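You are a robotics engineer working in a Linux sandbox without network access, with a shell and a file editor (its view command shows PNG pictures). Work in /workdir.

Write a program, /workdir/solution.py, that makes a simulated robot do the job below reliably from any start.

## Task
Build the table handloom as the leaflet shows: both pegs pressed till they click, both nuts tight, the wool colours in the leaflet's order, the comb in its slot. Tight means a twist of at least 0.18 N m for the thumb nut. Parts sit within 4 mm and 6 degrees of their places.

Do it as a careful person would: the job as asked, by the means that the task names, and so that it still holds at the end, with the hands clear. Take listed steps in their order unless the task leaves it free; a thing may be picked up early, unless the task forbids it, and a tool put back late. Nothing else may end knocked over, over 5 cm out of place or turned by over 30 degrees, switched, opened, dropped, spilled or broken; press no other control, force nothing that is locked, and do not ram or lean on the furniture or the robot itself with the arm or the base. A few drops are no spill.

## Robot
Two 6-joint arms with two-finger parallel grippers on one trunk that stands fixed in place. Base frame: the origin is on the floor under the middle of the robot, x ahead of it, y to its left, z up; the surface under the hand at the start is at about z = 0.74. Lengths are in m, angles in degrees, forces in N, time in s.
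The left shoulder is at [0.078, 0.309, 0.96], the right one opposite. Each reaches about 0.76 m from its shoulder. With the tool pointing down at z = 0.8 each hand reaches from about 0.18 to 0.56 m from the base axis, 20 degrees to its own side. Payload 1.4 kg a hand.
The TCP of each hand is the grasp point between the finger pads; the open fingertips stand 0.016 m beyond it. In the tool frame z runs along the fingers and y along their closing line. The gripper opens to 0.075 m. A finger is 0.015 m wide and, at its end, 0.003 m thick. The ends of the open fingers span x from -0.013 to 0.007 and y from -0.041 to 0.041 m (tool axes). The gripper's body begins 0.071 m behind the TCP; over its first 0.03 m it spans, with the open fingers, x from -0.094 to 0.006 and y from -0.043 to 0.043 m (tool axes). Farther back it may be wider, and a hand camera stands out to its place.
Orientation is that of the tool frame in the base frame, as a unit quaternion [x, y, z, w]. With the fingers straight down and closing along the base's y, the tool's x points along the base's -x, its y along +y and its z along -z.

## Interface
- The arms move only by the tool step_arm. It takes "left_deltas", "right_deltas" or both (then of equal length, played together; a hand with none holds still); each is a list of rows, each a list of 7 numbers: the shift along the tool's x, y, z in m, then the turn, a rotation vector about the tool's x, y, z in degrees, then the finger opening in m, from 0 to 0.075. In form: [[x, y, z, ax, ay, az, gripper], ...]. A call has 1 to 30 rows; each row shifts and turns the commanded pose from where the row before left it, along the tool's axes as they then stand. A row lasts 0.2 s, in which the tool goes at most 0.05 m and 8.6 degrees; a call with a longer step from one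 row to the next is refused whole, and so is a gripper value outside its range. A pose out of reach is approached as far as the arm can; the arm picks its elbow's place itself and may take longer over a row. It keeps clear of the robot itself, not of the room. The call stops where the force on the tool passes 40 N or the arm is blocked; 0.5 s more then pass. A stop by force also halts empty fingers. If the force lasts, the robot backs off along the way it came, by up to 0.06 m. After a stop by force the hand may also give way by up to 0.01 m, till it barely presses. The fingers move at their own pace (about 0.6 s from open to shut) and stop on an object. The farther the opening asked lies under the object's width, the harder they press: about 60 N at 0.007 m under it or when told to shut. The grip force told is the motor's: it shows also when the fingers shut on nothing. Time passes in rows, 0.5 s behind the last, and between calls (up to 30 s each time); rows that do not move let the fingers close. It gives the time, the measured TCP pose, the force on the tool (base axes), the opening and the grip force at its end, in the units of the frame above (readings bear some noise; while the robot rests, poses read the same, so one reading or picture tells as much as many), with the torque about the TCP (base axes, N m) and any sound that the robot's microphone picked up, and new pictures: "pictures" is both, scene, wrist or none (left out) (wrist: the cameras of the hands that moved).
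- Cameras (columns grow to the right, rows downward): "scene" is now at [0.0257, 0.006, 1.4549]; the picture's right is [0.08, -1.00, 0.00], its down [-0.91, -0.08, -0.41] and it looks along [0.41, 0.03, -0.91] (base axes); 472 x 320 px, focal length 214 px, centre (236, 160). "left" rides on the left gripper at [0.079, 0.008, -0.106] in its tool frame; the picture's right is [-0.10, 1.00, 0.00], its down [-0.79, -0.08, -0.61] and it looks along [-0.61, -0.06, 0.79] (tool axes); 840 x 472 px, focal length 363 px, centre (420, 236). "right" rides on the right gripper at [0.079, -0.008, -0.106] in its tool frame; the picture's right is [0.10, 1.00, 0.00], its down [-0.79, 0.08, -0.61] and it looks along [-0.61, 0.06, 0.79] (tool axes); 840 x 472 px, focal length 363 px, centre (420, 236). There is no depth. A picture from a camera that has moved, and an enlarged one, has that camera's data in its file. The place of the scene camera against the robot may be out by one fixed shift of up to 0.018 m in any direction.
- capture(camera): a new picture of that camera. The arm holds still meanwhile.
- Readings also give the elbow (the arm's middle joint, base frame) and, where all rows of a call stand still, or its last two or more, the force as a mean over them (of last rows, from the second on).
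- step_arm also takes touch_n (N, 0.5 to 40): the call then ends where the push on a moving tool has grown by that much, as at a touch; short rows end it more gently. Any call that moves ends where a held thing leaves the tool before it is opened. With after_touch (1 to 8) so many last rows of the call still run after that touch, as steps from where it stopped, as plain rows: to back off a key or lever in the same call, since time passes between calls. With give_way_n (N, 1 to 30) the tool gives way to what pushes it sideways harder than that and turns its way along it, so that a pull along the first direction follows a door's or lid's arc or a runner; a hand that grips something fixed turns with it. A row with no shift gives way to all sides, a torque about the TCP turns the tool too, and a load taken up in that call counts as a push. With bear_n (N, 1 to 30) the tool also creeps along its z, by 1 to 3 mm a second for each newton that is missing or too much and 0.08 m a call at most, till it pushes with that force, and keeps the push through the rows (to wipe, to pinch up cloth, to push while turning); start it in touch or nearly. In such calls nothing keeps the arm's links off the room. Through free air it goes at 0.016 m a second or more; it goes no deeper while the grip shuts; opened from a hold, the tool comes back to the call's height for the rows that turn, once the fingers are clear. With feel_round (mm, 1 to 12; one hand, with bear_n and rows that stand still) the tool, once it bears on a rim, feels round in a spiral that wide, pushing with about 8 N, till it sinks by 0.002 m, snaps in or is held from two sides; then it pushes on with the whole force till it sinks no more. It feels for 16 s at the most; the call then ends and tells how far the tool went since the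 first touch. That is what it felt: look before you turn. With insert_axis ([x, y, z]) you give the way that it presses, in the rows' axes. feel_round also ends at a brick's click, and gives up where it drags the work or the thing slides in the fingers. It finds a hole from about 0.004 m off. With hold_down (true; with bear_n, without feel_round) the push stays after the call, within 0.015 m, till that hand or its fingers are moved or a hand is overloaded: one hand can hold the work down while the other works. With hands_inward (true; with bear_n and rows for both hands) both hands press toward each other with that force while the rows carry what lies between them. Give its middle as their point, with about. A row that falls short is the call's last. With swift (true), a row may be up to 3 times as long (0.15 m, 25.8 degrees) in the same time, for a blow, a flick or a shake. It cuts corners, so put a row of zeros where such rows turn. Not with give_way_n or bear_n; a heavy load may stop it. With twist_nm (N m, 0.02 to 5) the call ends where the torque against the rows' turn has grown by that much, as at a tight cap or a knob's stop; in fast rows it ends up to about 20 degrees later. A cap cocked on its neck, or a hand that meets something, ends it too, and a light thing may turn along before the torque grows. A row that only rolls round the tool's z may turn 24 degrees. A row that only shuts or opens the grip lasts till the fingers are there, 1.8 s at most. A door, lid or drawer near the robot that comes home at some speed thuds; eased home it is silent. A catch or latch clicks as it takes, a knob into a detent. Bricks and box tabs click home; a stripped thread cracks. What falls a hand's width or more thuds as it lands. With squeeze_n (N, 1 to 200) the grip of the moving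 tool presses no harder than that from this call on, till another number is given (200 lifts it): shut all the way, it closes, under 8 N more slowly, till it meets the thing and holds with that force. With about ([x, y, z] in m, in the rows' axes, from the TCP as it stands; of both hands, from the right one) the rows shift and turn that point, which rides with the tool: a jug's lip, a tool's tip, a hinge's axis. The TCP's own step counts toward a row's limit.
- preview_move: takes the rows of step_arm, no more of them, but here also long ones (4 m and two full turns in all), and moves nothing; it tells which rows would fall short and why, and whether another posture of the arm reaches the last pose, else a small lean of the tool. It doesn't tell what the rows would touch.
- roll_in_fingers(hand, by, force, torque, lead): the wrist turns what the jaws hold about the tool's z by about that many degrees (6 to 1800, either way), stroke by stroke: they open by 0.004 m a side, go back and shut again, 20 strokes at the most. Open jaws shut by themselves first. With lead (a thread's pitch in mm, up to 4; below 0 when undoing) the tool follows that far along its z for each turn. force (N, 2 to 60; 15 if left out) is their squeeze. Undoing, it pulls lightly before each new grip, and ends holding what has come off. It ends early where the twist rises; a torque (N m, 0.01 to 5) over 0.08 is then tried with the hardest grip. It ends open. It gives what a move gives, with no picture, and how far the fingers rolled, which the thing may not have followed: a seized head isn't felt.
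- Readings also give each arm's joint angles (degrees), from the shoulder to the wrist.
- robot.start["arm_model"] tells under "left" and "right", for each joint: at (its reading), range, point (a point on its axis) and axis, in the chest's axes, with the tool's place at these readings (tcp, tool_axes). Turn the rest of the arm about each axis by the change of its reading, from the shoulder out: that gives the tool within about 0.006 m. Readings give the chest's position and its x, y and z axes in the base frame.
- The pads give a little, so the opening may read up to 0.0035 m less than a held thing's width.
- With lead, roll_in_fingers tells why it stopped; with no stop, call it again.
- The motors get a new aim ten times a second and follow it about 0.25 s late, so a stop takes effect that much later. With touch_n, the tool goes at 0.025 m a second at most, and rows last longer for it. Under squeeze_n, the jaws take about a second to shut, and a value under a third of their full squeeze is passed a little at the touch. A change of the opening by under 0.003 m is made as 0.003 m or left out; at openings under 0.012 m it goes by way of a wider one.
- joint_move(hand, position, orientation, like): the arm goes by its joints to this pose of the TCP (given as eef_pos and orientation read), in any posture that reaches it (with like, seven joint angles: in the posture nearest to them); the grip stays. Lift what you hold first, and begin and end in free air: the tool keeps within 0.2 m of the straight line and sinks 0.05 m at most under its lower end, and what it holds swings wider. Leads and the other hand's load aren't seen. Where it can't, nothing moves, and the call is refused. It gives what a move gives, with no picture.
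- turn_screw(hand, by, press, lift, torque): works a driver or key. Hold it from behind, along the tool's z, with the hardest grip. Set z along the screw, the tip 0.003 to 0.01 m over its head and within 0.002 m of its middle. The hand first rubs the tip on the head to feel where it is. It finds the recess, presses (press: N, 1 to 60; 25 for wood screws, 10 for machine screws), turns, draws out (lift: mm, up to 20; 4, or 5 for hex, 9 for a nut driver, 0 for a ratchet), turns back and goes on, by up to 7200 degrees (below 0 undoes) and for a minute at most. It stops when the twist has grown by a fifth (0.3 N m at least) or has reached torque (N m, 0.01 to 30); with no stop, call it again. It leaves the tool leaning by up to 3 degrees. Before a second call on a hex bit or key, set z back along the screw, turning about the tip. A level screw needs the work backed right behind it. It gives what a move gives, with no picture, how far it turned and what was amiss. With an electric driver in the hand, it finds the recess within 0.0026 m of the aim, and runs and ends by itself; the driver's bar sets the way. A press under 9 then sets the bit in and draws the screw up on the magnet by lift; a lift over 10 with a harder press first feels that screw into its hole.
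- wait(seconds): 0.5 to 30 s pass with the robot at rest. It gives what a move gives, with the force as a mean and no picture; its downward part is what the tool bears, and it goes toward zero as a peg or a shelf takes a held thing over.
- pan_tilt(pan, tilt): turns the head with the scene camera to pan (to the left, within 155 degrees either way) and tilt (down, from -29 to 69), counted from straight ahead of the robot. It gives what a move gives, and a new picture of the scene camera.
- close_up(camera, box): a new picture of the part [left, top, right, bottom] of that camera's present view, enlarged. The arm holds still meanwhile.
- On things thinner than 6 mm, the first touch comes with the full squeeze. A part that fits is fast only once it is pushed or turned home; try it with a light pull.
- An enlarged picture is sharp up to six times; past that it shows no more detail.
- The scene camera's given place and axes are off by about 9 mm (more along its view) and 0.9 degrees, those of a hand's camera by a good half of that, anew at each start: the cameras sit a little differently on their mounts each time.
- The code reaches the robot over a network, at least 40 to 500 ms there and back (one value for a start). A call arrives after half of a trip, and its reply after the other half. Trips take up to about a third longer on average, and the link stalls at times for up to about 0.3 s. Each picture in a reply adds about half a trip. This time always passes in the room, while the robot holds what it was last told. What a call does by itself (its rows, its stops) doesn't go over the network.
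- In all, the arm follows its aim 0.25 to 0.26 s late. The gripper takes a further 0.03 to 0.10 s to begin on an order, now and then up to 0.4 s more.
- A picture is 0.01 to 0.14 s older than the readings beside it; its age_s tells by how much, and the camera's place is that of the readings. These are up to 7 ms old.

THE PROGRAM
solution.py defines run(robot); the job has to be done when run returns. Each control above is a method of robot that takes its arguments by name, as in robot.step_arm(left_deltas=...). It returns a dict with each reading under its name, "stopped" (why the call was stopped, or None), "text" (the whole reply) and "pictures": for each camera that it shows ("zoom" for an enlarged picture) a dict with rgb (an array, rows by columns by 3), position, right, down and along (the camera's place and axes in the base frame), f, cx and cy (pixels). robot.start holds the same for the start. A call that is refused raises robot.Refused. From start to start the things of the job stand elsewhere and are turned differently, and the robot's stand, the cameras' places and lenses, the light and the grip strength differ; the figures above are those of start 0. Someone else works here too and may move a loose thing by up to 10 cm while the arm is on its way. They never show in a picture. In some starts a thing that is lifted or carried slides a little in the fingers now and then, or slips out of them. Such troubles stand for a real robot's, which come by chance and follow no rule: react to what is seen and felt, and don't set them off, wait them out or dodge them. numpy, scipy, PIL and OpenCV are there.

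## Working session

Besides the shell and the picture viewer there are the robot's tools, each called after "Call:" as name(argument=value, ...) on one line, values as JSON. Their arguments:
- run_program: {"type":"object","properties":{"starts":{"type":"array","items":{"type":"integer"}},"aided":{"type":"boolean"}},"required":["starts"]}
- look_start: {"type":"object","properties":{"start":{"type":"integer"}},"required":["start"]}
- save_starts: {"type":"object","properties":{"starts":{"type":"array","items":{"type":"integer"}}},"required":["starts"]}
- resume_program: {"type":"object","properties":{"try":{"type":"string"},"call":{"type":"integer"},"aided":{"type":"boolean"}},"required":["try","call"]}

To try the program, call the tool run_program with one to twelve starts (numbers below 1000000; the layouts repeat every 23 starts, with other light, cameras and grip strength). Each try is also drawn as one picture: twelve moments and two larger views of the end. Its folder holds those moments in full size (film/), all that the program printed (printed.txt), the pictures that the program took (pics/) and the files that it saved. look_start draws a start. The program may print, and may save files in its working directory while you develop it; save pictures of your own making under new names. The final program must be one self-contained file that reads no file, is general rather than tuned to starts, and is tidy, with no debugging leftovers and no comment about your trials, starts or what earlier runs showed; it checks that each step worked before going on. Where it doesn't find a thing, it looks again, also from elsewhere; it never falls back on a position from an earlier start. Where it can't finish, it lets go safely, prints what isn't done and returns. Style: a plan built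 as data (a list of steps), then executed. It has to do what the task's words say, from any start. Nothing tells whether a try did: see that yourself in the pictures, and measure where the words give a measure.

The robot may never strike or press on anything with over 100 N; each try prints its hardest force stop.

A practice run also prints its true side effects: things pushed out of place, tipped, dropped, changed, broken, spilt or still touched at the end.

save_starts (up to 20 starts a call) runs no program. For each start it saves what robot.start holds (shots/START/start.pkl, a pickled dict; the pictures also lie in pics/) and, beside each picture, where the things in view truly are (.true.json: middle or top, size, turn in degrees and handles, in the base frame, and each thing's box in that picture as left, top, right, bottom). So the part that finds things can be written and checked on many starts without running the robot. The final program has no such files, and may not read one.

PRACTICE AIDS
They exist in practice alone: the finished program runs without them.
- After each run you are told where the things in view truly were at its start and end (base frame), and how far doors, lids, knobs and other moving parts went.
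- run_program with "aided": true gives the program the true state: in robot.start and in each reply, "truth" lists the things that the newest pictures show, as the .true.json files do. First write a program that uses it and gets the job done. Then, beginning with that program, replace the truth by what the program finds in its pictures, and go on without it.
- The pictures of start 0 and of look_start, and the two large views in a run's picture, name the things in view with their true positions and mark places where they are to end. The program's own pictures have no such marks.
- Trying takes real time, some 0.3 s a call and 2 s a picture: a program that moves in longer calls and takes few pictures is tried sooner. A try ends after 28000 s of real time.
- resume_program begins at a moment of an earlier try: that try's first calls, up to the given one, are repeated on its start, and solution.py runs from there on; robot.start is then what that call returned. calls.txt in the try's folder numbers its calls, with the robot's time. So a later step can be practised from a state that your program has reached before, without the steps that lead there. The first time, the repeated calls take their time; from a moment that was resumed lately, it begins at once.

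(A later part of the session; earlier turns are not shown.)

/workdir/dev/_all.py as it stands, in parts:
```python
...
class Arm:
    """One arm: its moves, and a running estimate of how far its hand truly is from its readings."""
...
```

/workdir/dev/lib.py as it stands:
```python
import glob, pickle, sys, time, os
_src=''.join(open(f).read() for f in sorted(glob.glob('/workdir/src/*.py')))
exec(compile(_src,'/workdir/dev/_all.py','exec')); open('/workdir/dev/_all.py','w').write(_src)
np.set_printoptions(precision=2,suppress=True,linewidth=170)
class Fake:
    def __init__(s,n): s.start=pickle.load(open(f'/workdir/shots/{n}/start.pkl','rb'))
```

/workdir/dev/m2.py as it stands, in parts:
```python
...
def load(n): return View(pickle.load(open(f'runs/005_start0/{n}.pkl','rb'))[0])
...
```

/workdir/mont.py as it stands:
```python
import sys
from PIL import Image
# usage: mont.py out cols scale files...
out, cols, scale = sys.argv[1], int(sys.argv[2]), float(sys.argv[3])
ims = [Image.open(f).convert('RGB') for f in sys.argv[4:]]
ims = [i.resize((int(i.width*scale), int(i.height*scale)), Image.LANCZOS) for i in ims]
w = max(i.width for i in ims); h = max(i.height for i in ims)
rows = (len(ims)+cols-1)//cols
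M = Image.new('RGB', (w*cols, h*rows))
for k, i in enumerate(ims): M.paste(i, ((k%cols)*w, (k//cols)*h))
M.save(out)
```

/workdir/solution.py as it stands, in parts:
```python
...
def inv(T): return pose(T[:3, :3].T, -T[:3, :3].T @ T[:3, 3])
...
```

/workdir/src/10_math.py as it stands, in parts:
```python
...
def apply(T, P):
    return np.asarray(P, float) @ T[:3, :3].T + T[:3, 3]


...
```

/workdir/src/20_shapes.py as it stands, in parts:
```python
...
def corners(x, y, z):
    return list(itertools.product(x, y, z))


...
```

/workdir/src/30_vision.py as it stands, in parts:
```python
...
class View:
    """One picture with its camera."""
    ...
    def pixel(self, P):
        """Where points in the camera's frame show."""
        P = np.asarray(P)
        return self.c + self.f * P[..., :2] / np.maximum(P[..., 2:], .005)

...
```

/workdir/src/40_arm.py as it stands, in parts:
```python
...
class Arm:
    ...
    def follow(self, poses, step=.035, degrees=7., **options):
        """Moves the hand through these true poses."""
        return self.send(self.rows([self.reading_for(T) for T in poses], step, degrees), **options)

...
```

View /workdir/runs/008_start0/pics/000_scene.png

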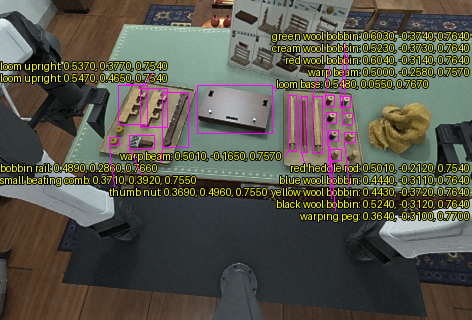

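View /workdir/v/a.png

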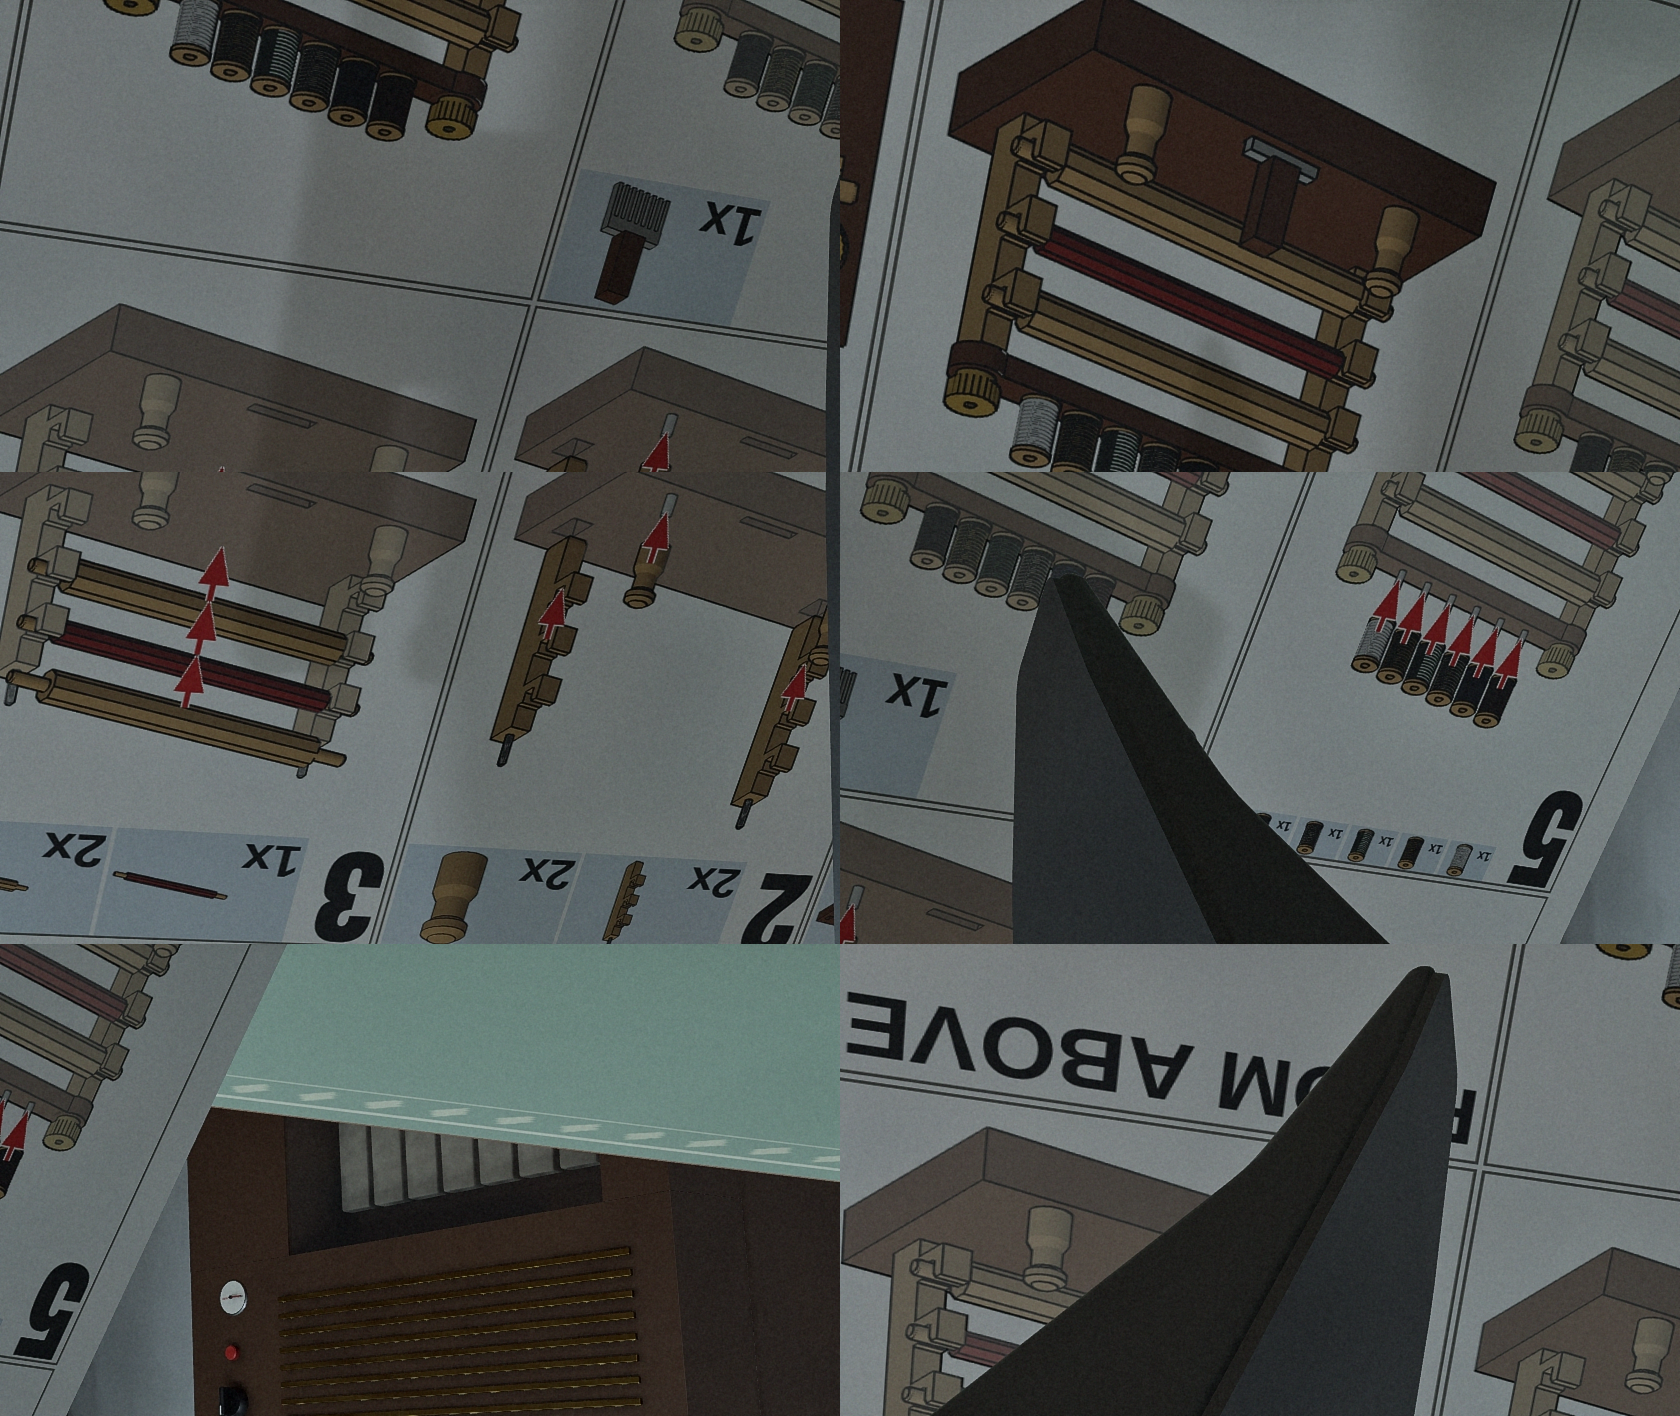

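```bash
cd /workdir; head -20 runs/005_start0/calls.txt | cut -c1-200; cat > dev/t.py <<'E'
exec(open('/workdir/dev/lib.py').read())
r=Fake(0); a=Arm(r,'left'); b=Arm(r,'right')
print(np.degrees(a.kin.limits).T, np.degrees(b.kin.limits).T, np.degrees(a.kin.crook), a.kin.upper,a.kin.fore,a.kin.neck,a.kin.wrist,a.kin.root,a.kin.lead)
print(r.start.keys())
for n in ('s0','s1','s2','s5','l0','l0z'):
    p=pickle.load(open(f'runs/005_start0/{n}.pkl','rb'))[0]
    print(n,p['rgb'].shape,p['f'],p['cx'],p['cy'],p['along'],p['position'],p['rgb'].mean((0,1)))
E
python dev/t.py; python mont.py v/a.png 3 1 runs/005_start0/s[0-7].png
```

```text
1 1.2 s pan_tilt
2 1.6 s close_up
3 2.0 s close_up
4 2.4 s close_up
5 2.8 s close_up
6 3.2 s close_up
7 3.6 s close_up
8 4.0 s close_up
9 7.3 s step_arm
10 7.5 s capture
11 8.1 s close_up
12 10.4 s step_arm
13 10.6 s capture
14 11.1 s close_up
15 12.4 s step_arm
16 15.5 s step_arm
17 15.7 s capture
18 16.3 s close_up
19 18.3 s step_arm
20 18.7 s capture
[[-173.  -88.    2.  -88.  -88. -118.]
 [ 148.  118.  175.   88.   88.  118.]] [[-148.  -88.    2.  -88.  -88. -118.]
 [ 173.  118.  175.   88.   88.  118.]] 13.775431510836938 0.26401435567029297 0.2522077714900951 0.07404165740780598 [-0.04  0.   -0.17] [0.06 0.3  0.96] 0.019946177578674076
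dict_keys(['stopped', 'text', 'clock', 'left_eef_pos', 'left_orientation', 'left_ft_force', 'left_torque', 'left_gripper_width', 'left_grasp_force', 'left_joint angles', 'left_elbow', 'right_eef_pos', 'right_orientation', 'right_ft_force', 'right_torque', 'right_gripper_width', 'right_grasp_force', 'right_joint angles', 'right_elbow', 'chest position', 'chest axes', 'head pan, tilt', 'pictures', 'arm_model'])
s0 (320, 472, 3) 214.4 236.0 160.0 [ 0.53  0.   -0.85] [0.04 0.   1.47] [89.26 91.2  82.3 ]
s1 (320, 472, 3) 1203.5 314.6 252.6 [ 0.53  0.   -0.85] [0.04 0.   1.47] [117.29 126.56 120.84]
s2 (320, 472, 3) 1203.5 814.2 230.2 [ 0.53  0.   -0.85] [0.04 0.   1.47] [125.7  124.97 102.6 ]
s5 (320, 472, 3) 1203.5 -72.8 179.6 [ 0.53  0.   -0.85] [0.04 0.   1.47] [118.98 114.55  95.52]
l0 (472, 840, 3) 363.4 420.0 236.0 [ 0.77 -0.04 -0.64] [0.47 0.41 0.96] [103.31 108.69  98.61]
l0z (472, 840, 3) 763.2 493.5 495.6 [ 0.76 -0.04 -0.64] [0.47 0.41 0.95] [131.47 122.54 102.64]
```

View /workdir/v/a.png

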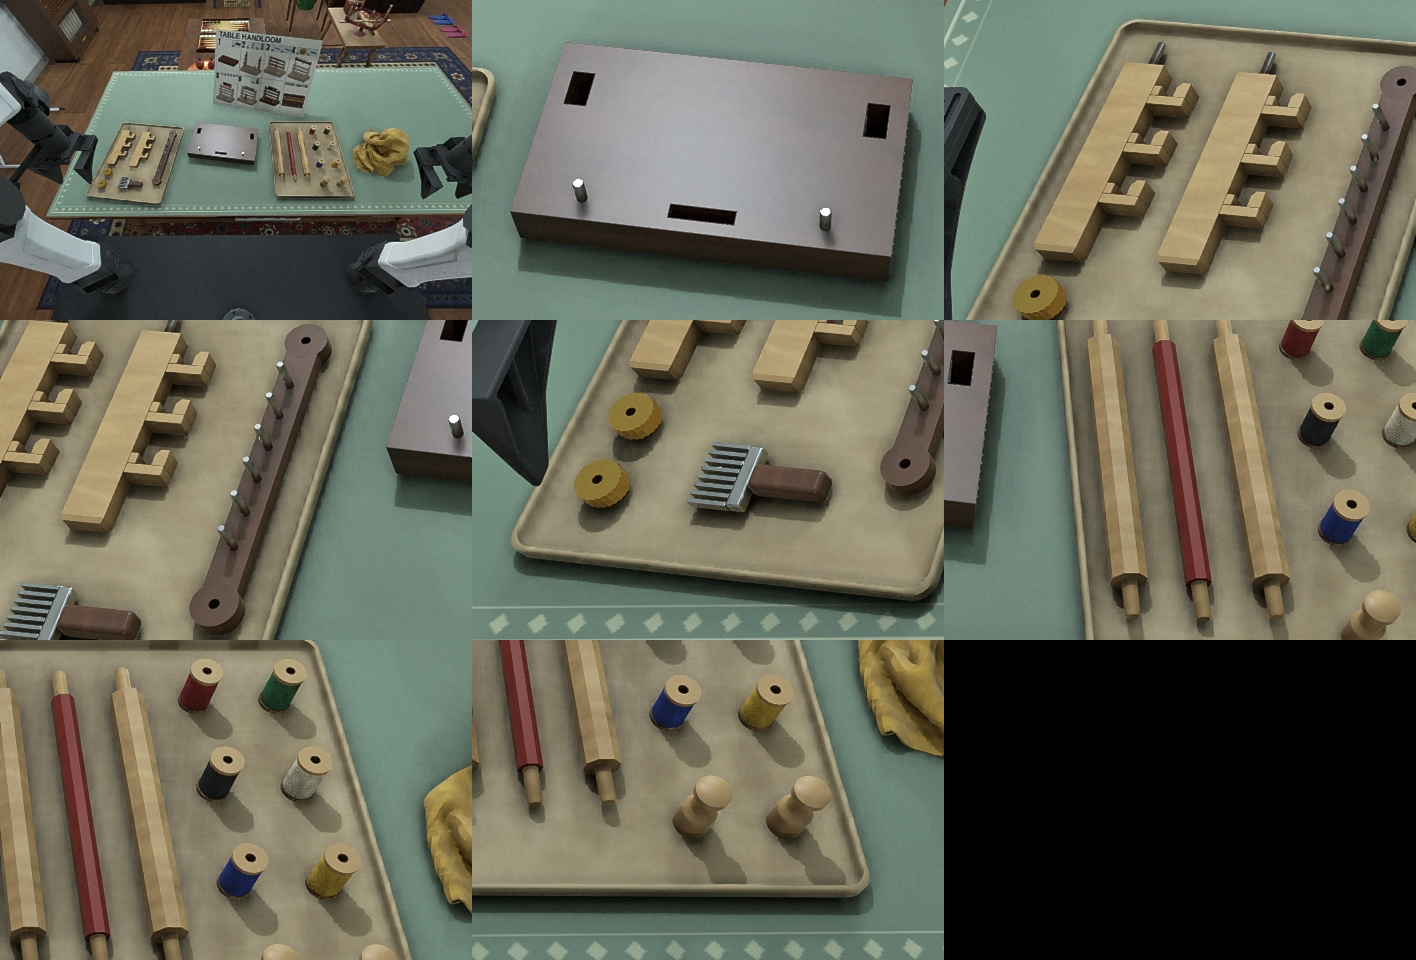

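```bash
cd /workdir; cat > dev/t.py <<'E'
exec(open('/workdir/dev/lib.py').read())
for n in range(12):
    r=Fake(n); a=Arm(r,'left'); b=Arm(r,'right')
    print(n,a.read[:3,3],a.read[:3,2],b.read[:3,3],b.read[:3,2],r.start['chest position'],r.start['pictures']['scene']['position'],r.start['pictures']['scene']['f'],r.start['pictures']['left']['f'])
E
python dev/t.py
cat > dev/build.py <<'E'
"""usage: build.py [extra dev files...]  -> solution.py"""
import glob,sys
src=''.join(open(f).read() for f in sorted(glob.glob('/workdir/src/*.py')))
for f in sys.argv[1:]: src+='\n'+open(f).read()
open('/workdir/solution.py','w').write(src.rstrip()+'\n')
compile(src,'solution.py','exec')
E
cat > dev/p1.py <<'E'
import pickle
def run(robot):
    arms=[Arm(robot,s) for s in ('left','right')]
    for a in arms:
        a.opening=.075
        a.follow([a.home])
    r=robot.pan_tilt(pan=0,tilt=58)
    out={'full':r['pictures']['scene'],'truth':r.get('truth'),'tiles':[], 'start':{k:v for k,v in robot.start.items()}}
    v=View(out['full'])
    uv=v.pixel(apply(inv(v.T),corners((.27,.72),(-.55,.62),(.74,))))
    lo,hi=np.maximum(uv.min(0),0),np.minimum(uv.max(0),v.size)
    size=v.size/3.5
    n=np.ceil((hi-lo)/(size-4)).astype(int)
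    print(lo,hi,n)
    for y in np.linspace(lo[1],hi[1]-size[1],n[1]):
        for x in np.linspace(lo[0],hi[0]-size[0],n[0]):
            z=robot.close_up(camera='scene',box=[float(x),float(y),float(x+size[0]),float(y+size[1])])
            out['tiles'].append(z['pictures']['zoom'])
    pickle.dump(out,open('survey.pkl','wb'))
E
python dev/build.py dev/p1.py
```

```text
0 [0.28 0.43 0.97] [-0.    0.01 -1.  ] [ 0.24 -0.49  0.97] [-0.   -0.01 -1.  ] [-0.0001, -0.0002, 0.96] [0.03 0.01 1.45] 214.4 363.4
1 [0.27 0.46 0.97] [-0.    0.01 -1.  ] [ 0.26 -0.47  0.97] [-0.   -0.02 -1.  ] [-0.0002, 0.0, 0.9601] [0.04 0.02 1.47] 225.7 363.4
2 [0.3  0.4  0.97] [-0.    0.01 -1.  ] [ 0.2  -0.51  0.97] [ 0.   -0.01 -1.  ] [-0.0001, -0.0001, 0.9601] [ 0.04 -0.01  1.47] 232.7 363.4
3 [0.32 0.1  0.97] [-0.01  0.   -1.  ] [ 0.23 -0.5   0.97] [-0.   -0.02 -1.  ] [0.0001, 0.0002, 0.9601] [ 0.03 -0.01  1.46] 176.4 363.4
4 [0.28 0.43 0.97] [ 0.    0.01 -1.  ] [ 0.24 -0.49  1.01] [-0.   -0.02 -1.  ] [0.0002, 0.0, 0.96] [0.05 0.   1.48] 217.3 363.4
5 [0.29 0.41 0.97] [-0.    0.01 -1.  ] [ 0.22 -0.51  1.  ] [ 0.   -0.01 -1.  ] [-0.0001, -0.0, 0.96] [0.03 0.   1.46] 211.5 363.4
6 [0.26 0.46 0.97] [ 0.    0.01 -1.  ] [ 0.26 -0.46  1.02] [ 0.   -0.02 -1.  ] [0.0001, 0.0, 0.96] [0.03 0.01 1.46] 183.8 363.4
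7 [0.31 0.36 0.97] [-0.01  0.01 -1.  ] [ 0.17 -0.54  0.97] [-0.   -0.01 -1.  ] [-0.0001, 0.0002, 0.9603] [ 0.05 -0.01  1.47] 224.3 363.4
8 [0.3  0.14 0.97] [-0. -0. -1.] [ 0.26 -0.47  0.97] [ 0.   -0.01 -1.  ] [-0.0001, -0.0002, 0.96] [0.04 0.01 1.47] 233.6 363.4
9 [0.28 0.43 0.97] [-0.    0.01 -1.  ] [ 0.36 -0.22  0.97] [-0.01  0.   -1.  ] [0.0001, 0.0, 0.96] [0.04 0.01 1.46] 205.5 363.4
10 [0.28 0.43 0.97] [ 0.    0.01 -1.  ] [ 0.35 -0.25  0.97] [-0.    0.01 -1.  ] [-0.0, 0.0001, 0.96] [0.04 0.   1.47] 206.6 363.4
11 [0.31 0.11 0.97] [-0.   -0.01 -1.  ] [ 0.25 -0.49  0.97] [-0.   -0.01 -1.  ] [-0.0001, 0.0001, 0.9598] [0.04 0.01 1.47] 238.5 363.4
```

Call:
run_program(starts=[0,1,2,3,4,5,6,7,8,9,10,11], aided=true)

```text
start 0: the program ran to its end; ended at 5 s after 9 calls; force stops 0; side effects: none; picture: runs/009_start0/film.png
truly, at the start (base frame, m): loom base middle [0.548, 0.055, 0.767], turned -99.0 degrees; warp beam middle [0.501, -0.165, 0.757], turned -1.0 degrees; red heddle rod middle [0.501, -0.212, 0.754], turned -1.0 degrees; warp beam middle [0.5, -0.258, 0.757], turned -1.0 degrees; loom upright middle [0.547, 0.465, 0.754], turned -93.0 degrees; loom upright middle [0.537, 0.377, 0.754], turned -93.0 degrees; bobbin rail middle [0.489, 0.286, 0.766], turned -7.0 degrees; red wool bobbin middle [0.604, -0.314, 0.764], turned -91.0 degrees; blue wool bobbin middle [0.444, -0.311, 0.764], turned -91.0 degrees; cream wool bobbin middle [0.523, -0.373, 0.764], turned -91.0 degrees; green wool bobbin middle [0.603, -0.374, 0.764], turned -91.0 degrees; yellow wool bobbin middle [0.443, -0.372, 0.764], turned -91.0 degrees; black wool bobbin middle [0.524, -0.312, 0.764], turned -91.0 degrees; small beating comb middle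 [0.371, 0.392, 0.755], turned 173.0 degrees; warping peg middle [0.364, -0.31, 0.77], turned -91.0 degrees; thumb nut middle [0.369, 0.496, 0.755], turned -97.0 degrees
truly, at the end (base frame, m): loom base middle [0.548, 0.055, 0.767], turned -99.0 degrees; warp beam middle [0.501, -0.165, 0.757], turned -1.0 degrees; red heddle rod middle [0.501, -0.212, 0.754], turned -1.0 degrees; warp beam middle [0.5, -0.258, 0.757], turned -1.0 degrees; loom upright middle [0.547, 0.465, 0.754], turned -93.0 degrees; loom upright middle [0.537, 0.377, 0.754], turned -93.0 degrees; bobbin rail middle [0.489, 0.286, 0.766], turned -7.0 degrees; red wool bobbin middle [0.604, -0.314, 0.764], turned -91.0 degrees; blue wool bobbin middle [0.444, -0.311, 0.764], turned -91.0 degrees; cream wool bobbin middle [0.523, -0.373, 0.764], turned -91.0 degrees; green wool bobbin middle [0.603, -0.374, 0.764], turned -91.0 degrees; yellow wool bobbin middle [0.443, -0.372, 0.764], turned -91.0 degrees; black wool bobbin middle [0.524, -0.312, 0.764], turned -91.0 degrees; small beating comb middle [0.371, 0.392, 0.755], turned 173.0 degrees; warping peg middle [0.364, -0.31, 0.77], turned -91.0 degrees; thumb nut middle [0.369, 0.496, 0.755], turned -97.0 degrees
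[ 55.29844524 116.57238298] [395.10163279 213.97287248] [3 2]

start 1: the program ran to its end; ended at 6 s after 9 calls; force stops 0; side effects: none; picture: runs/009_start1/film.png
truly, at the start (base frame, m): loom base middle [0.526, 0.107, 0.767], turned -63.0 degrees; warp beam middle [0.465, -0.117, 0.757], turned -1.0 degrees; red heddle rod middle [0.464, -0.163, 0.754], turned -1.0 degrees; warp beam middle [0.463, -0.21, 0.757], turned -1.0 degrees; loom upright middle [0.551, 0.519, 0.754], turned -86.0 degrees; loom upright middle [0.55, 0.431, 0.754], turned -86.0 degrees; bobbin rail middle [0.513, 0.335, 0.766], turned -1.0 degrees; red wool bobbin middle [0.566, -0.266, 0.764], turned -91.0 degrees; blue wool bobbin middle [0.406, -0.263, 0.764], turned -91.0 degrees; cream wool bobbin middle [0.485, -0.325, 0.764], turned -91.0 degrees; green wool bobbin middle [0.565, -0.327, 0.764], turned -91.0 degrees; yellow wool bobbin middle [0.405, -0.323, 0.764], turned -91.0 degrees; black wool bobbin middle [0.486, -0.264, 0.764], turned -91.0 degrees; small beating comb middle [0.384, 0.427, 0.755], turned 179.0 degrees; warping peg middle [0.326, -0.261, 0.77], turned -91.0 degrees; thumb nut middle [0.37, 0.53, 0.755], turned -91.0 degrees
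truly, at the end (base frame, m): loom base middle [0.526, 0.107, 0.767], turned -63.0 degrees; warp beam middle [0.465, -0.117, 0.757], turned -1.0 degrees; red heddle rod middle [0.464, -0.163, 0.754], turned -1.0 degrees; warp beam middle [0.463, -0.21, 0.757], turned -1.0 degrees; loom upright middle [0.551, 0.519, 0.754], turned -86.0 degrees; loom upright middle [0.55, 0.431, 0.754], turned -86.0 degrees; bobbin rail middle [0.513, 0.335, 0.766], turned -1.0 degrees; red wool bobbin middle [0.566, -0.266, 0.764], turned -91.0 degrees; blue wool bobbin middle [0.406, -0.263, 0.764], turned -91.0 degrees; cream wool bobbin middle [0.485, -0.325, 0.764], turned -91.0 degrees; green wool bobbin middle [0.565, -0.327, 0.764], turned -91.0 degrees; yellow wool bobbin middle [0.405, -0.323, 0.764], turned -91.0 degrees; black wool bobbin middle [0.486, -0.264, 0.764], turned -91.0 degrees; small beating comb middle [0.384, 0.427, 0.755], turned 179.0 degrees; warping peg middle [0.326, -0.261, 0.77], turned -91.0 degrees; thumb nut middle [0.37, 0.53, 0.755], turned -91.0 degrees
[ 45.94764842 114.97568253] [403.85316893 217.51341944] [3 2]

start 2: the program ran to its end; ended at 4 s after 9 calls; force stops 0; side effects: none; picture: runs/009_start2/film.png
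truly, at the start (base frame, m): loom base middle [0.584, -0.017, 0.767], turned -89.0 degrees; warp beam middle [0.476, -0.26, 0.757], turned 5.0 degrees; red heddle rod middle [0.48, -0.306, 0.754], turned 5.0 degrees; warp beam middle [0.483, -0.353, 0.757], turned 5.0 degrees; loom upright middle [0.534, 0.392, 0.754], turned -83.0 degrees; loom upright middle [0.538, 0.303, 0.754], turned -83.0 degrees; bobbin rail middle [0.506, 0.206, 0.766], turned 2.0 degrees; red wool bobbin middle [0.593, -0.398, 0.764], turned -85.0 degrees; blue wool bobbin middle [0.433, -0.411, 0.764], turned -85.0 degrees; cream wool bobbin middle [0.518, -0.465, 0.764], turned -85.0 degrees; green wool bobbin middle [0.598, -0.458, 0.764], turned -85.0 degrees; yellow wool bobbin middle [0.438, -0.471, 0.764], turned -85.0 degrees; black wool bobbin middle [0.513, -0.404, 0.764], turned -85.0 degrees; small beating comb middle [0.373, 0.29, 0.755], turned -178.0 degrees; warping peg middle [0.353, -0.418, 0.77], turned -85.0 degrees; thumb nut middle [0.353, 0.393, 0.755], turned -88.0 degrees
truly, at the end (base frame, m): loom base middle [0.584, -0.017, 0.767], turned -89.0 degrees; warp beam middle [0.476, -0.26, 0.757], turned 5.0 degrees; red heddle rod middle [0.48, -0.306, 0.754], turned 5.0 degrees; warp beam middle [0.483, -0.353, 0.757], turned 5.0 degrees; loom upright middle [0.534, 0.392, 0.754], turned -83.0 degrees; loom upright middle [0.538, 0.303, 0.754], turned -83.0 degrees; bobbin rail middle [0.506, 0.206, 0.766], turned 2.0 degrees; red wool bobbin middle [0.593, -0.398, 0.764], turned -85.0 degrees; blue wool bobbin middle [0.433, -0.411, 0.764], turned -85.0 degrees; cream wool bobbin middle [0.518, -0.465, 0.764], turned -85.0 degrees; green wool bobbin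 middle [0.598, -0.458, 0.764], turned -85.0 degrees; yellow wool bobbin middle [0.438, -0.471, 0.764], turned -85.0 degrees; black wool bobbin middle [0.513, -0.404, 0.764], turned -85.0 degrees; small beating comb middle [0.373, 0.29, 0.755], turned -178.0 degrees; warping peg middle [0.353, -0.418, 0.77], turned -85.0 degrees; thumb nut middle [0.353, 0.393, 0.755], turned -88.0 degrees
[ 39.70545531 113.03930697] [408.63717288 219.05321096] [3 2]

start 3: the program ran to its end; ended at 6 s after 6 calls; force stops 0; side effects: none; picture: runs/009_start3/film.png
truly, at the start (base frame, m): loom base middle [0.61, 0.033, 0.767], turned -93.0 degrees; warp beam middle [0.507, -0.206, 0.757], turned 2.0 degrees; red heddle rod middle [0.509, -0.252, 0.754], turned 2.0 degrees; warp beam middle [0.511, -0.299, 0.757], turned 2.0 degrees; loom upright middle [0.576, 0.426, 0.754], turned -88.0 degrees; loom upright middle [0.574, 0.338, 0.754], turned -88.0 degrees; bobbin rail middle [0.535, 0.243, 0.766], turned -2.0 degrees; red wool bobbin middle [0.618, -0.348, 0.764], turned -88.0 degrees; blue wool bobbin middle [0.458, -0.355, 0.764], turned -88.0 degrees; cream wool bobbin middle [0.54, -0.412, 0.764], turned -88.0 degrees; green wool bobbin middle [0.62, -0.408, 0.764], turned -88.0 degrees; yellow wool bobbin middle [0.46, -0.415, 0.764], turned -88.0 degrees; black wool bobbin middle [0.538, -0.351, 0.764], turned -88.0 degrees; small beating comb middle [0.407, 0.337, 0.755], turned 178.0 degrees; warping peg middle [0.378, -0.358, 0.77], turned -88.0 degrees; thumb nut middle [0.396, 0.44, 0.755], turned -92.0 degrees
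truly, at the end (base frame, m): loom base middle [0.61, 0.033, 0.767], turned -93.0 degrees; warp beam middle [0.507, -0.206, 0.757], turned 2.0 degrees; red heddle rod middle [0.509, -0.252, 0.754], turned 2.0 degrees; warp beam middle [0.511, -0.299, 0.757], turned 2.0 degrees; loom upright middle [0.576, 0.426, 0.754], turned -88.0 degrees; loom upright middle [0.574, 0.338, 0.754], turned -88.0 degrees; bobbin rail middle [0.535, 0.243, 0.766], turned -2.0 degrees; red wool bobbin middle [0.618, -0.348, 0.764], turned -88.0 degrees; blue wool bobbin middle [0.458, -0.355, 0.764], turned -88.0 degrees; cream wool bobbin middle [0.54, -0.412, 0.764], turned -88.0 degrees; green wool bobbin middle [0.62, -0.408, 0.764], turned -88.0 degrees; yellow wool bobbin middle [0.46, -0.415, 0.764], turned -88.0 degrees; black wool bobbin middle [0.538, -0.351, 0.764], turned -88.0 degrees; small beating comb middle [0.407, 0.337, 0.755], turned 178.0 degrees; warping peg middle [0.378, -0.358, 0.77], turned -88.0 degrees; thumb nut middle [0.396, 0.44, 0.755], turned -92.0 degrees
[ 87.05579341 124.50776125] [366.77846647 204.79981958] [3 1]

start 4: the program ran to its end; ended at 4 s after 9 calls; force stops 0; side effects: none; picture: runs/009_start4/film.png
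truly, at the start (base frame, m): loom base middle [0.582, 0.041, 0.767], turned -84.0 degrees; warp beam middle [0.483, -0.166, 0.757], turned 2.0 degrees; red heddle rod middle [0.484, -0.212, 0.754], turned 2.0 degrees; warp beam middle [0.486, -0.259, 0.757], turned 2.0 degrees; loom upright middle [0.549, 0.469, 0.754], turned -99.0 degrees; loom upright middle [0.529, 0.383, 0.754], turned -99.0 degrees; bobbin rail middle [0.473, 0.297, 0.766], turned -13.0 degrees; red wool bobbin middle [0.593, -0.308, 0.764], turned -88.0 degrees; blue wool bobbin middle [0.434, -0.315, 0.764], turned -88.0 degrees; cream wool bobbin middle [0.516, -0.372, 0.764], turned -88.0 degrees; green wool bobbin middle [0.596, -0.369, 0.764], turned -88.0 degrees; yellow wool bobbin middle [0.436, -0.375, 0.764], turned -88.0 degrees; black wool bobbin middle [0.513, -0.311, 0.764], turned -88.0 degrees; small beating comb middle [0.366, 0.415, 0.755], turned 167.0 degrees; warping peg middle [0.354, -0.318, 0.77], turned -88.0 degrees; thumb nut middle [0.374, 0.518, 0.755], turned -103.0 degrees
truly, at the end (base frame, m): loom base middle [0.582, 0.041, 0.767], turned -84.0 degrees; warp beam middle [0.483, -0.166, 0.757], turned 2.0 degrees; red heddle rod middle [0.484, -0.212, 0.754], turned 2.0 degrees; warp beam middle [0.486, -0.259, 0.757], turned 2.0 degrees; loom upright middle [0.549, 0.469, 0.754], turned -99.0 degrees; loom upright middle [0.529, 0.383, 0.754], turned -99.0 degrees; bobbin rail middle [0.473, 0.297, 0.766], turned -13.0 degrees; red wool bobbin middle [0.593, -0.308, 0.764], turned -88.0 degrees; blue wool bobbin middle [0.434, -0.315, 0.764], turned -88.0 degrees; cream wool bobbin middle [0.516, -0.372, 0.764], turned -88.0 degrees; green wool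 bobbin middle [0.596, -0.369, 0.764], turned -88.0 degrees; yellow wool bobbin middle [0.436, -0.375, 0.764], turned -88.0 degrees; black wool bobbin middle [0.513, -0.311, 0.764], turned -88.0 degrees; small beating comb middle [0.366, 0.415, 0.755], turned 167.0 degrees; warping peg middle [0.354, -0.318, 0.77], turned -88.0 degrees; thumb nut middle [0.374, 0.518, 0.755], turned -103.0 degrees
[ 52.83708869 116.49023102] [397.38027671 215.10741423] [3 2]

start 5: the program ran to its end; ended at 7 s after 9 calls; force stops 0; side effects: none; picture: runs/009_start5/film.png
truly, at the start (base frame, m): loom base middle [0.599, -0.013, 0.767], turned -93.0 degrees; warp beam middle [0.539, -0.218, 0.757], turned -1.0 degrees; red heddle rod middle [0.538, -0.264, 0.754], turned -1.0 degrees; warp beam middle [0.538, -0.311, 0.757], turned -1.0 degrees; loom upright middle [0.594, 0.419, 0.754], turned -92.0 degrees; loom upright middle [0.585, 0.331, 0.754], turned -92.0 degrees; bobbin rail middle [0.54, 0.239, 0.766], turned -6.0 degrees; red wool bobbin middle [0.642, -0.366, 0.764], turned -91.0 degrees; blue wool bobbin middle [0.482, -0.364, 0.764], turned -91.0 degrees; cream wool bobbin middle [0.561, -0.426, 0.764], turned -91.0 degrees; green wool bobbin middle [0.641, -0.427, 0.764], turned -91.0 degrees; yellow wool bobbin middle [0.481, -0.424, 0.764], turned -91.0 degrees; black wool bobbin middle [0.562, -0.365, 0.764], turned -91.0 degrees; small beating comb middle [0.419, 0.342, 0.755], turned 174.0 degrees; warping peg middle [0.402, -0.363, 0.77], turned -91.0 degrees; thumb nut middle [0.414, 0.446, 0.755], turned -96.0 degrees
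truly, at the end (base frame, m): loom base middle [0.599, -0.013, 0.767], turned -93.0 degrees; warp beam middle [0.539, -0.218, 0.757], turned -1.0 degrees; red heddle rod middle [0.538, -0.264, 0.754], turned -1.0 degrees; warp beam middle [0.538, -0.311, 0.757], turned -1.0 degrees; loom upright middle [0.594, 0.419, 0.754], turned -92.0 degrees; loom upright middle [0.585, 0.331, 0.754], turned -92.0 degrees; bobbin rail middle [0.54, 0.239, 0.766], turned -6.0 degrees; red wool bobbin middle [0.642, -0.366, 0.764], turned -91.0 degrees; blue wool bobbin middle [0.482, -0.364, 0.764], turned -91.0 degrees; cream wool bobbin middle [0.561, -0.426, 0.764], turned -91.0 degrees; green wool bobbin middle [0.641, -0.427, 0.764], turned -91.0 degrees; yellow wool bobbin middle [0.481, -0.424, 0.764], turned -91.0 degrees; black wool bobbin middle [0.562, -0.365, 0.764], turned -91.0 degrees; small beating comb middle [0.419, 0.342, 0.755], turned 174.0 degrees; warping peg middle [0.402, -0.363, 0.77], turned -91.0 degrees; thumb nut middle [0.414, 0.446, 0.755], turned -96.0 degrees
[ 57.81653546 117.646805  ] [393.1704032  213.59937499] [3 2]

start 6: the program ran to its end; ended at 4 s after 6 calls; force stops 0; side effects: none; picture: runs/009_start6/film.png
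truly, at the start (base frame, m): loom base middle [0.592, 0.119, 0.767], turned -83.0 degrees; warp beam middle [0.471, -0.103, 0.757], turned 2.0 degrees; red heddle rod middle [0.473, -0.15, 0.754], turned 2.0 degrees; warp beam middle [0.474, -0.196, 0.757], turned 2.0 degrees; loom upright middle [0.535, 0.531, 0.754], turned -94.0 degrees; loom upright middle [0.522, 0.444, 0.754], turned -94.0 degrees; bobbin rail middle [0.472, 0.354, 0.766], turned -8.0 degrees; red wool bobbin middle [0.581, -0.247, 0.764], turned -88.0 degrees; blue wool bobbin middle [0.421, -0.252, 0.764], turned -88.0 degrees; cream wool bobbin middle [0.503, -0.31, 0.764], turned -88.0 degrees; green wool bobbin middle [0.583, -0.307, 0.764], turned -88.0 degrees; yellow wool bobbin middle [0.423, -0.312, 0.764], turned -88.0 degrees; black wool bobbin middle [0.501, -0.249, 0.764], turned -88.0 degrees; small beating comb middle [0.357, 0.462, 0.755], turned 172.0 degrees; warping peg middle [0.341, -0.254, 0.77], turned -88.0 degrees; thumb nut middle [0.357, 0.566, 0.755], turned -98.0 degrees
truly, at the end (base frame, m): loom base middle [0.592, 0.119, 0.767], turned -83.0 degrees; warp beam middle [0.471, -0.103, 0.757], turned 2.0 degrees; red heddle rod middle [0.473, -0.15, 0.754], turned 2.0 degrees; warp beam middle [0.474, -0.196, 0.757], turned 2.0 degrees; loom upright middle [0.535, 0.531, 0.754], turned -94.0 degrees; loom upright middle [0.522, 0.444, 0.754], turned -94.0 degrees; bobbin rail middle [0.472, 0.354, 0.766], turned -8.0 degrees; red wool bobbin middle [0.581, -0.247, 0.764], turned -88.0 degrees; blue wool bobbin middle [0.421, -0.252, 0.764], turned -88.0 degrees; cream wool bobbin middle [0.503, -0.31, 0.764], turned -88.0 degrees; green wool bobbin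 middle [0.583, -0.307, 0.764], turned -88.0 degrees; yellow wool bobbin middle [0.423, -0.312, 0.764], turned -88.0 degrees; black wool bobbin middle [0.501, -0.249, 0.764], turned -88.0 degrees; small beating comb middle [0.357, 0.462, 0.755], turned 172.0 degrees; warping peg middle [0.341, -0.254, 0.77], turned -88.0 degrees; thumb nut middle [0.357, 0.566, 0.755], turned -98.0 degrees
[ 80.82840904 123.41348155] [372.40943375 207.02279667] [3 1]

start 7: the program ran to its end; ended at 4 s after 9 calls; force stops 0; side effects: none; picture: runs/009_start7/film.png
truly, at the start (base frame, m): loom base middle [0.546, -0.11, 0.767], turned -89.0 degrees; warp beam middle [0.467, -0.317, 0.757], turned 3.0 degrees; red heddle rod middle [0.47, -0.363, 0.754], turned 3.0 degrees; warp beam middle [0.472, -0.41, 0.757], turned 3.0 degrees; loom upright middle [0.571, 0.308, 0.754], turned -103.0 degrees; loom upright middle [0.545, 0.224, 0.754], turned -103.0 degrees; bobbin rail middle [0.482, 0.142, 0.766], turned -17.0 degrees; red wool bobbin middle [0.579, -0.459, 0.764], turned -87.0 degrees; blue wool bobbin middle [0.419, -0.466, 0.764], turned -87.0 degrees; cream wool bobbin middle [0.502, -0.523, 0.764], turned -87.0 degrees; green wool bobbin middle [0.582, -0.519, 0.764], turned -87.0 degrees; yellow wool bobbin middle [0.422, -0.527, 0.764], turned -87.0 degrees; black wool bobbin middle [0.499, -0.462, 0.764], turned -87.0 degrees; small beating comb middle [0.385, 0.267, 0.755], turned 163.0 degrees; warping peg middle [0.34, -0.47, 0.77], turned -87.0 degrees; thumb nut middle [0.401, 0.37, 0.755], turned -107.0 degrees
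truly, at the end (base frame, m): loom base middle [0.546, -0.11, 0.767], turned -89.0 degrees; warp beam middle [0.467, -0.317, 0.757], turned 3.0 degrees; red heddle rod middle [0.47, -0.363, 0.754], turned 3.0 degrees; warp beam middle [0.472, -0.41, 0.757], turned 3.0 degrees; loom upright middle [0.571, 0.308, 0.754], turned -103.0 degrees; loom upright middle [0.545, 0.224, 0.754], turned -103.0 degrees; bobbin rail middle [0.482, 0.142, 0.766], turned -17.0 degrees; red wool bobbin middle [0.579, -0.459, 0.764], turned -87.0 degrees; blue wool bobbin middle [0.419, -0.466, 0.764], turned -87.0 degrees; cream wool bobbin middle [0.502, -0.523, 0.764], turned -87.0 degrees; green wool bobbin middle [0.582, -0.519, 0.764], turned -87.0 degrees; yellow wool bobbin middle [0.422, -0.527, 0.764], turned -87.0 degrees; black wool bobbin middle [0.499, -0.462, 0.764], turned -87.0 degrees; small beating comb middle [0.385, 0.267, 0.755], turned 163.0 degrees; warping peg middle [0.34, -0.47, 0.77], turned -87.0 degrees; thumb nut middle [0.401, 0.37, 0.755], turned -107.0 degrees
[ 46.66468333 115.15318455] [402.43455942 217.33948491] [3 2]

start 8: the program ran to its end; ended at 5 s after 9 calls; force stops 0; side effects: none; picture: runs/009_start8/film.png
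truly, at the start (base frame, m): loom base middle [0.563, 0.118, 0.767], turned -74.0 degrees; warp beam middle [0.481, -0.114, 0.757], turned 11.0 degrees; red heddle rod middle [0.49, -0.16, 0.754], turned 11.0 degrees; warp beam middle [0.499, -0.206, 0.757], turned 11.0 degrees; loom upright middle [0.528, 0.532, 0.754], turned -82.0 degrees; loom upright middle [0.534, 0.443, 0.754], turned -82.0 degrees; bobbin rail middle [0.506, 0.345, 0.766], turned 4.0 degrees; red wool bobbin middle [0.612, -0.239, 0.764], turned -79.0 degrees; blue wool bobbin middle [0.455, -0.269, 0.764], turned -79.0 degrees; cream wool bobbin middle [0.545, -0.313, 0.764], turned -79.0 degrees; green wool bobbin middle [0.623, -0.298, 0.764], turned -79.0 degrees; yellow wool bobbin middle [0.466, -0.328, 0.764], turned -79.0 degrees; black wool bobbin middle [0.533, -0.254, 0.764], turned -79.0 degrees; small beating comb middle [0.369, 0.425, 0.755], turned -176.0 degrees; warping peg middle [0.376, -0.284, 0.77], turned -79.0 degrees; thumb nut middle [0.347, 0.527, 0.755], turned -86.0 degrees
truly, at the end (base frame, m): loom base middle [0.563, 0.118, 0.767], turned -74.0 degrees; warp beam middle [0.481, -0.114, 0.757], turned 11.0 degrees; red heddle rod middle [0.49, -0.16, 0.754], turned 11.0 degrees; warp beam middle [0.499, -0.206, 0.757], turned 11.0 degrees; loom upright middle [0.528, 0.532, 0.754], turned -82.0 degrees; loom upright middle [0.534, 0.443, 0.754], turned -82.0 degrees; bobbin rail middle [0.506, 0.345, 0.766], turned 4.0 degrees; red wool bobbin middle [0.612, -0.239, 0.764], turned -79.0 degrees; blue wool bobbin middle [0.455, -0.269, 0.764], turned -79.0 degrees; cream wool bobbin middle [0.545, -0.313, 0.764], turned -79.0 degrees; green wool bobbin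 middle [0.623, -0.298, 0.764], turned -79.0 degrees; yellow wool bobbin middle [0.466, -0.328, 0.764], turned -79.0 degrees; black wool bobbin middle [0.533, -0.254, 0.764], turned -79.0 degrees; small beating comb middle [0.369, 0.425, 0.755], turned -176.0 degrees; warping peg middle [0.376, -0.284, 0.77], turned -79.0 degrees; thumb nut middle [0.347, 0.527, 0.755], turned -86.0 degrees
[ 38.89590241 113.26810198] [409.37608692 219.66237585] [3 2]

start 9: the program ran to its end; ended at 6 s after 9 calls; force stops 0; side effects: none; picture: runs/009_start9/film.png
truly, at the start (base frame, m): loom base middle [0.542, 0.082, 0.767], turned -87.0 degrees; warp beam middle [0.49, -0.174, 0.757], turned 0.0 degrees; red heddle rod middle [0.49, -0.22, 0.754], turned 0.0 degrees; warp beam middle [0.491, -0.267, 0.757], turned 0.0 degrees; loom upright middle [0.521, 0.462, 0.754], turned -86.0 degrees; loom upright middle [0.521, 0.374, 0.754], turned -86.0 degrees; bobbin rail middle [0.485, 0.277, 0.766], turned 0.0 degrees; red wool bobbin middle [0.596, -0.32, 0.764], turned -90.0 degrees; blue wool bobbin middle [0.436, -0.321, 0.764], turned -90.0 degrees; cream wool bobbin middle [0.516, -0.381, 0.764], turned -90.0 degrees; yellow wool bobbin middle [0.436, -0.381, 0.764], turned -90.0 degrees; black wool bobbin middle [0.516, -0.321, 0.764], turned -90.0 degrees; small beating comb middle [0.355, 0.368, 0.755], turned 180.0 degrees; warping peg middle [0.356, -0.321, 0.77], turned -90.0 degrees; thumb nut middle [0.34, 0.471, 0.755], turned -90.0 degrees; warping peg middle [0.356, -0.382, 0.77], turned -90.0 degrees
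truly, at the end (base frame, m): loom base middle [0.542, 0.082, 0.767], turned -87.0 degrees; warp beam middle [0.49, -0.174, 0.757], turned 0.0 degrees; red heddle rod middle [0.49, -0.22, 0.754], turned 0.0 degrees; warp beam middle [0.491, -0.267, 0.757], turned 0.0 degrees; loom upright middle [0.521, 0.462, 0.754], turned -86.0 degrees; loom upright middle [0.521, 0.374, 0.754], turned -86.0 degrees; bobbin rail middle [0.485, 0.277, 0.766], turned 0.0 degrees; red wool bobbin middle [0.596, -0.32, 0.764], turned -90.0 degrees; blue wool bobbin middle [0.436, -0.321, 0.764], turned -90.0 degrees; cream wool bobbin middle [0.516, -0.381, 0.764], turned -90.0 degrees; green wool bobbin middle [0.596, -0.381, 0.764], turned -90.0 degrees; yellow wool bobbin middle [0.436, -0.381, 0.764], turned -90.0 degrees; black wool bobbin middle [0.516, -0.321, 0.764], turned -90.0 degrees; small beating comb middle [0.355, 0.368, 0.755], turned 180.0 degrees; warping peg middle [0.356, -0.321, 0.77], turned -90.0 degrees; thumb nut middle [0.34, 0.471, 0.755], turned -90.0 degrees
[ 63.05437962 118.45508504] [388.77153279 211.848415  ] [3 2]

start 10: the program ran to its end; ended at 6 s after 9 calls; force stops 0; side effects: none; picture: runs/009_start10/film.png
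truly, at the start (base frame, m): loom base middle [0.558, 0.05, 0.767], turned -74.0 degrees; warp beam middle [0.487, -0.175, 0.757], turned 4.0 degrees; red heddle rod middle [0.49, -0.221, 0.754], turned 4.0 degrees; warp beam middle [0.493, -0.268, 0.757], turned 4.0 degrees; loom upright middle [0.522, 0.456, 0.754], turned -83.0 degrees; loom upright middle [0.527, 0.368, 0.754], turned -83.0 degrees; bobbin rail middle [0.496, 0.27, 0.766], turned 3.0 degrees; red wool bobbin middle [0.602, -0.314, 0.764], turned -86.0 degrees; blue wool bobbin middle [0.442, -0.325, 0.764], turned -86.0 degrees; cream wool bobbin middle [0.526, -0.38, 0.764], turned -86.0 degrees; yellow wool bobbin middle [0.446, -0.385, 0.764], turned -86.0 degrees; black wool bobbin middle [0.522, -0.32, 0.764], turned -86.0 degrees; small beating comb middle [0.361, 0.353, 0.755], turned -177.0 degrees; warping peg middle [0.362, -0.33, 0.77], turned -86.0 degrees; thumb nut middle [0.34, 0.455, 0.755], turned -87.0 degrees; warping peg middle [0.366, -0.391, 0.77], turned -86.0 degrees
truly, at the end (base frame, m): loom base middle [0.558, 0.05, 0.767], turned -74.0 degrees; warp beam middle [0.487, -0.175, 0.757], turned 4.0 degrees; red heddle rod middle [0.49, -0.221, 0.754], turned 4.0 degrees; warp beam middle [0.493, -0.268, 0.757], turned 4.0 degrees; loom upright middle [0.522, 0.456, 0.754], turned -83.0 degrees; loom upright middle [0.527, 0.368, 0.754], turned -83.0 degrees; bobbin rail middle [0.496, 0.27, 0.766], turned 3.0 degrees; red wool bobbin middle [0.602, -0.314, 0.764], turned -86.0 degrees; blue wool bobbin middle [0.442, -0.325, 0.764], turned -86.0 degrees; cream wool bobbin middle [0.526, -0.38, 0.764], turned -86.0 degrees; green wool bobbin middle [0.606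, -0.375, 0.764], turned -86.0 degrees; yellow wool bobbin middle [0.446, -0.385, 0.764], turned -86.0 degrees; black wool bobbin middle [0.522, -0.32, 0.764], turned -86.0 degrees; small beating comb middle [0.361, 0.353, 0.755], turned -177.0 degrees; warping peg middle [0.362, -0.33, 0.77], turned -86.0 degrees; thumb nut middle [0.34, 0.455, 0.755], turned -87.0 degrees
[ 62.20939902 118.42411752] [389.75434083 212.57029593] [3 2]

start 11: the program ran to its end; ended at 6 s after 9 calls; force stops 0; side effects: none; picture: runs/009_start11/film.png
truly, at the start (base frame, m): loom base middle [0.637, 0.07, 0.767], turned -75.0 degrees; warp beam middle [0.503, -0.149, 0.757], turned 3.0 degrees; red heddle rod middle [0.506, -0.196, 0.754], turned 3.0 degrees; warp beam middle [0.509, -0.242, 0.757], turned 3.0 degrees; loom upright middle [0.595, 0.473, 0.754], turned -86.0 degrees; loom upright middle [0.595, 0.384, 0.754], turned -86.0 degrees; bobbin rail middle [0.559, 0.288, 0.766], turned 0.0 degrees; red wool bobbin middle [0.617, -0.29, 0.764], turned -87.0 degrees; blue wool bobbin middle [0.457, -0.299, 0.764], turned -87.0 degrees; cream wool bobbin middle [0.541, -0.355, 0.764], turned -87.0 degrees; green wool bobbin middle [0.621, -0.35, 0.764], turned -87.0 degrees; yellow wool bobbin middle [0.461, -0.359, 0.764], turned -87.0 degrees; black wool bobbin middle [0.537, -0.294, 0.764], turned -87.0 degrees; small beating comb middle [0.429, 0.379, 0.755], turned 180.0 degrees; warping peg middle [0.377, -0.304, 0.77], turned -87.0 degrees; thumb nut middle [0.414, 0.482, 0.755], turned -90.0 degrees
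truly, at the end (base frame, m): loom base middle [0.637, 0.07, 0.767], turned -75.0 degrees; warp beam middle [0.503, -0.149, 0.757], turned 3.0 degrees; red heddle rod middle [0.506, -0.196, 0.754], turned 3.0 degrees; warp beam middle [0.509, -0.242, 0.757], turned 3.0 degrees; loom upright middle [0.595, 0.473, 0.754], turned -86.0 degrees; loom upright middle [0.595, 0.384, 0.754], turned -86.0 degrees; bobbin rail middle [0.559, 0.288, 0.766], turned 0.0 degrees; red wool bobbin middle [0.617, -0.29, 0.764], turned -87.0 degrees; blue wool bobbin middle [0.457, -0.299, 0.764], turned -87.0 degrees; cream wool bobbin middle [0.541, -0.355, 0.764], turned -87.0 degrees; green wool bobbin middle [0.621, -0.35, 0.764], turned -87.0 degrees; yellow wool bobbin middle [0.461, -0.359, 0.764], turned -87.0 degrees; black wool bobbin middle [0.537, -0.294, 0.764], turned -87.0 degrees; small beating comb middle [0.429, 0.379, 0.755], turned 180.0 degrees; warping peg middle [0.377, -0.304, 0.77], turned -87.0 degrees; thumb nut middle [0.414, 0.482, 0.755], turned -90.0 degrees
[ 35.44560469 112.47035688] [413.69305013 221.23256763] [3 2]
```

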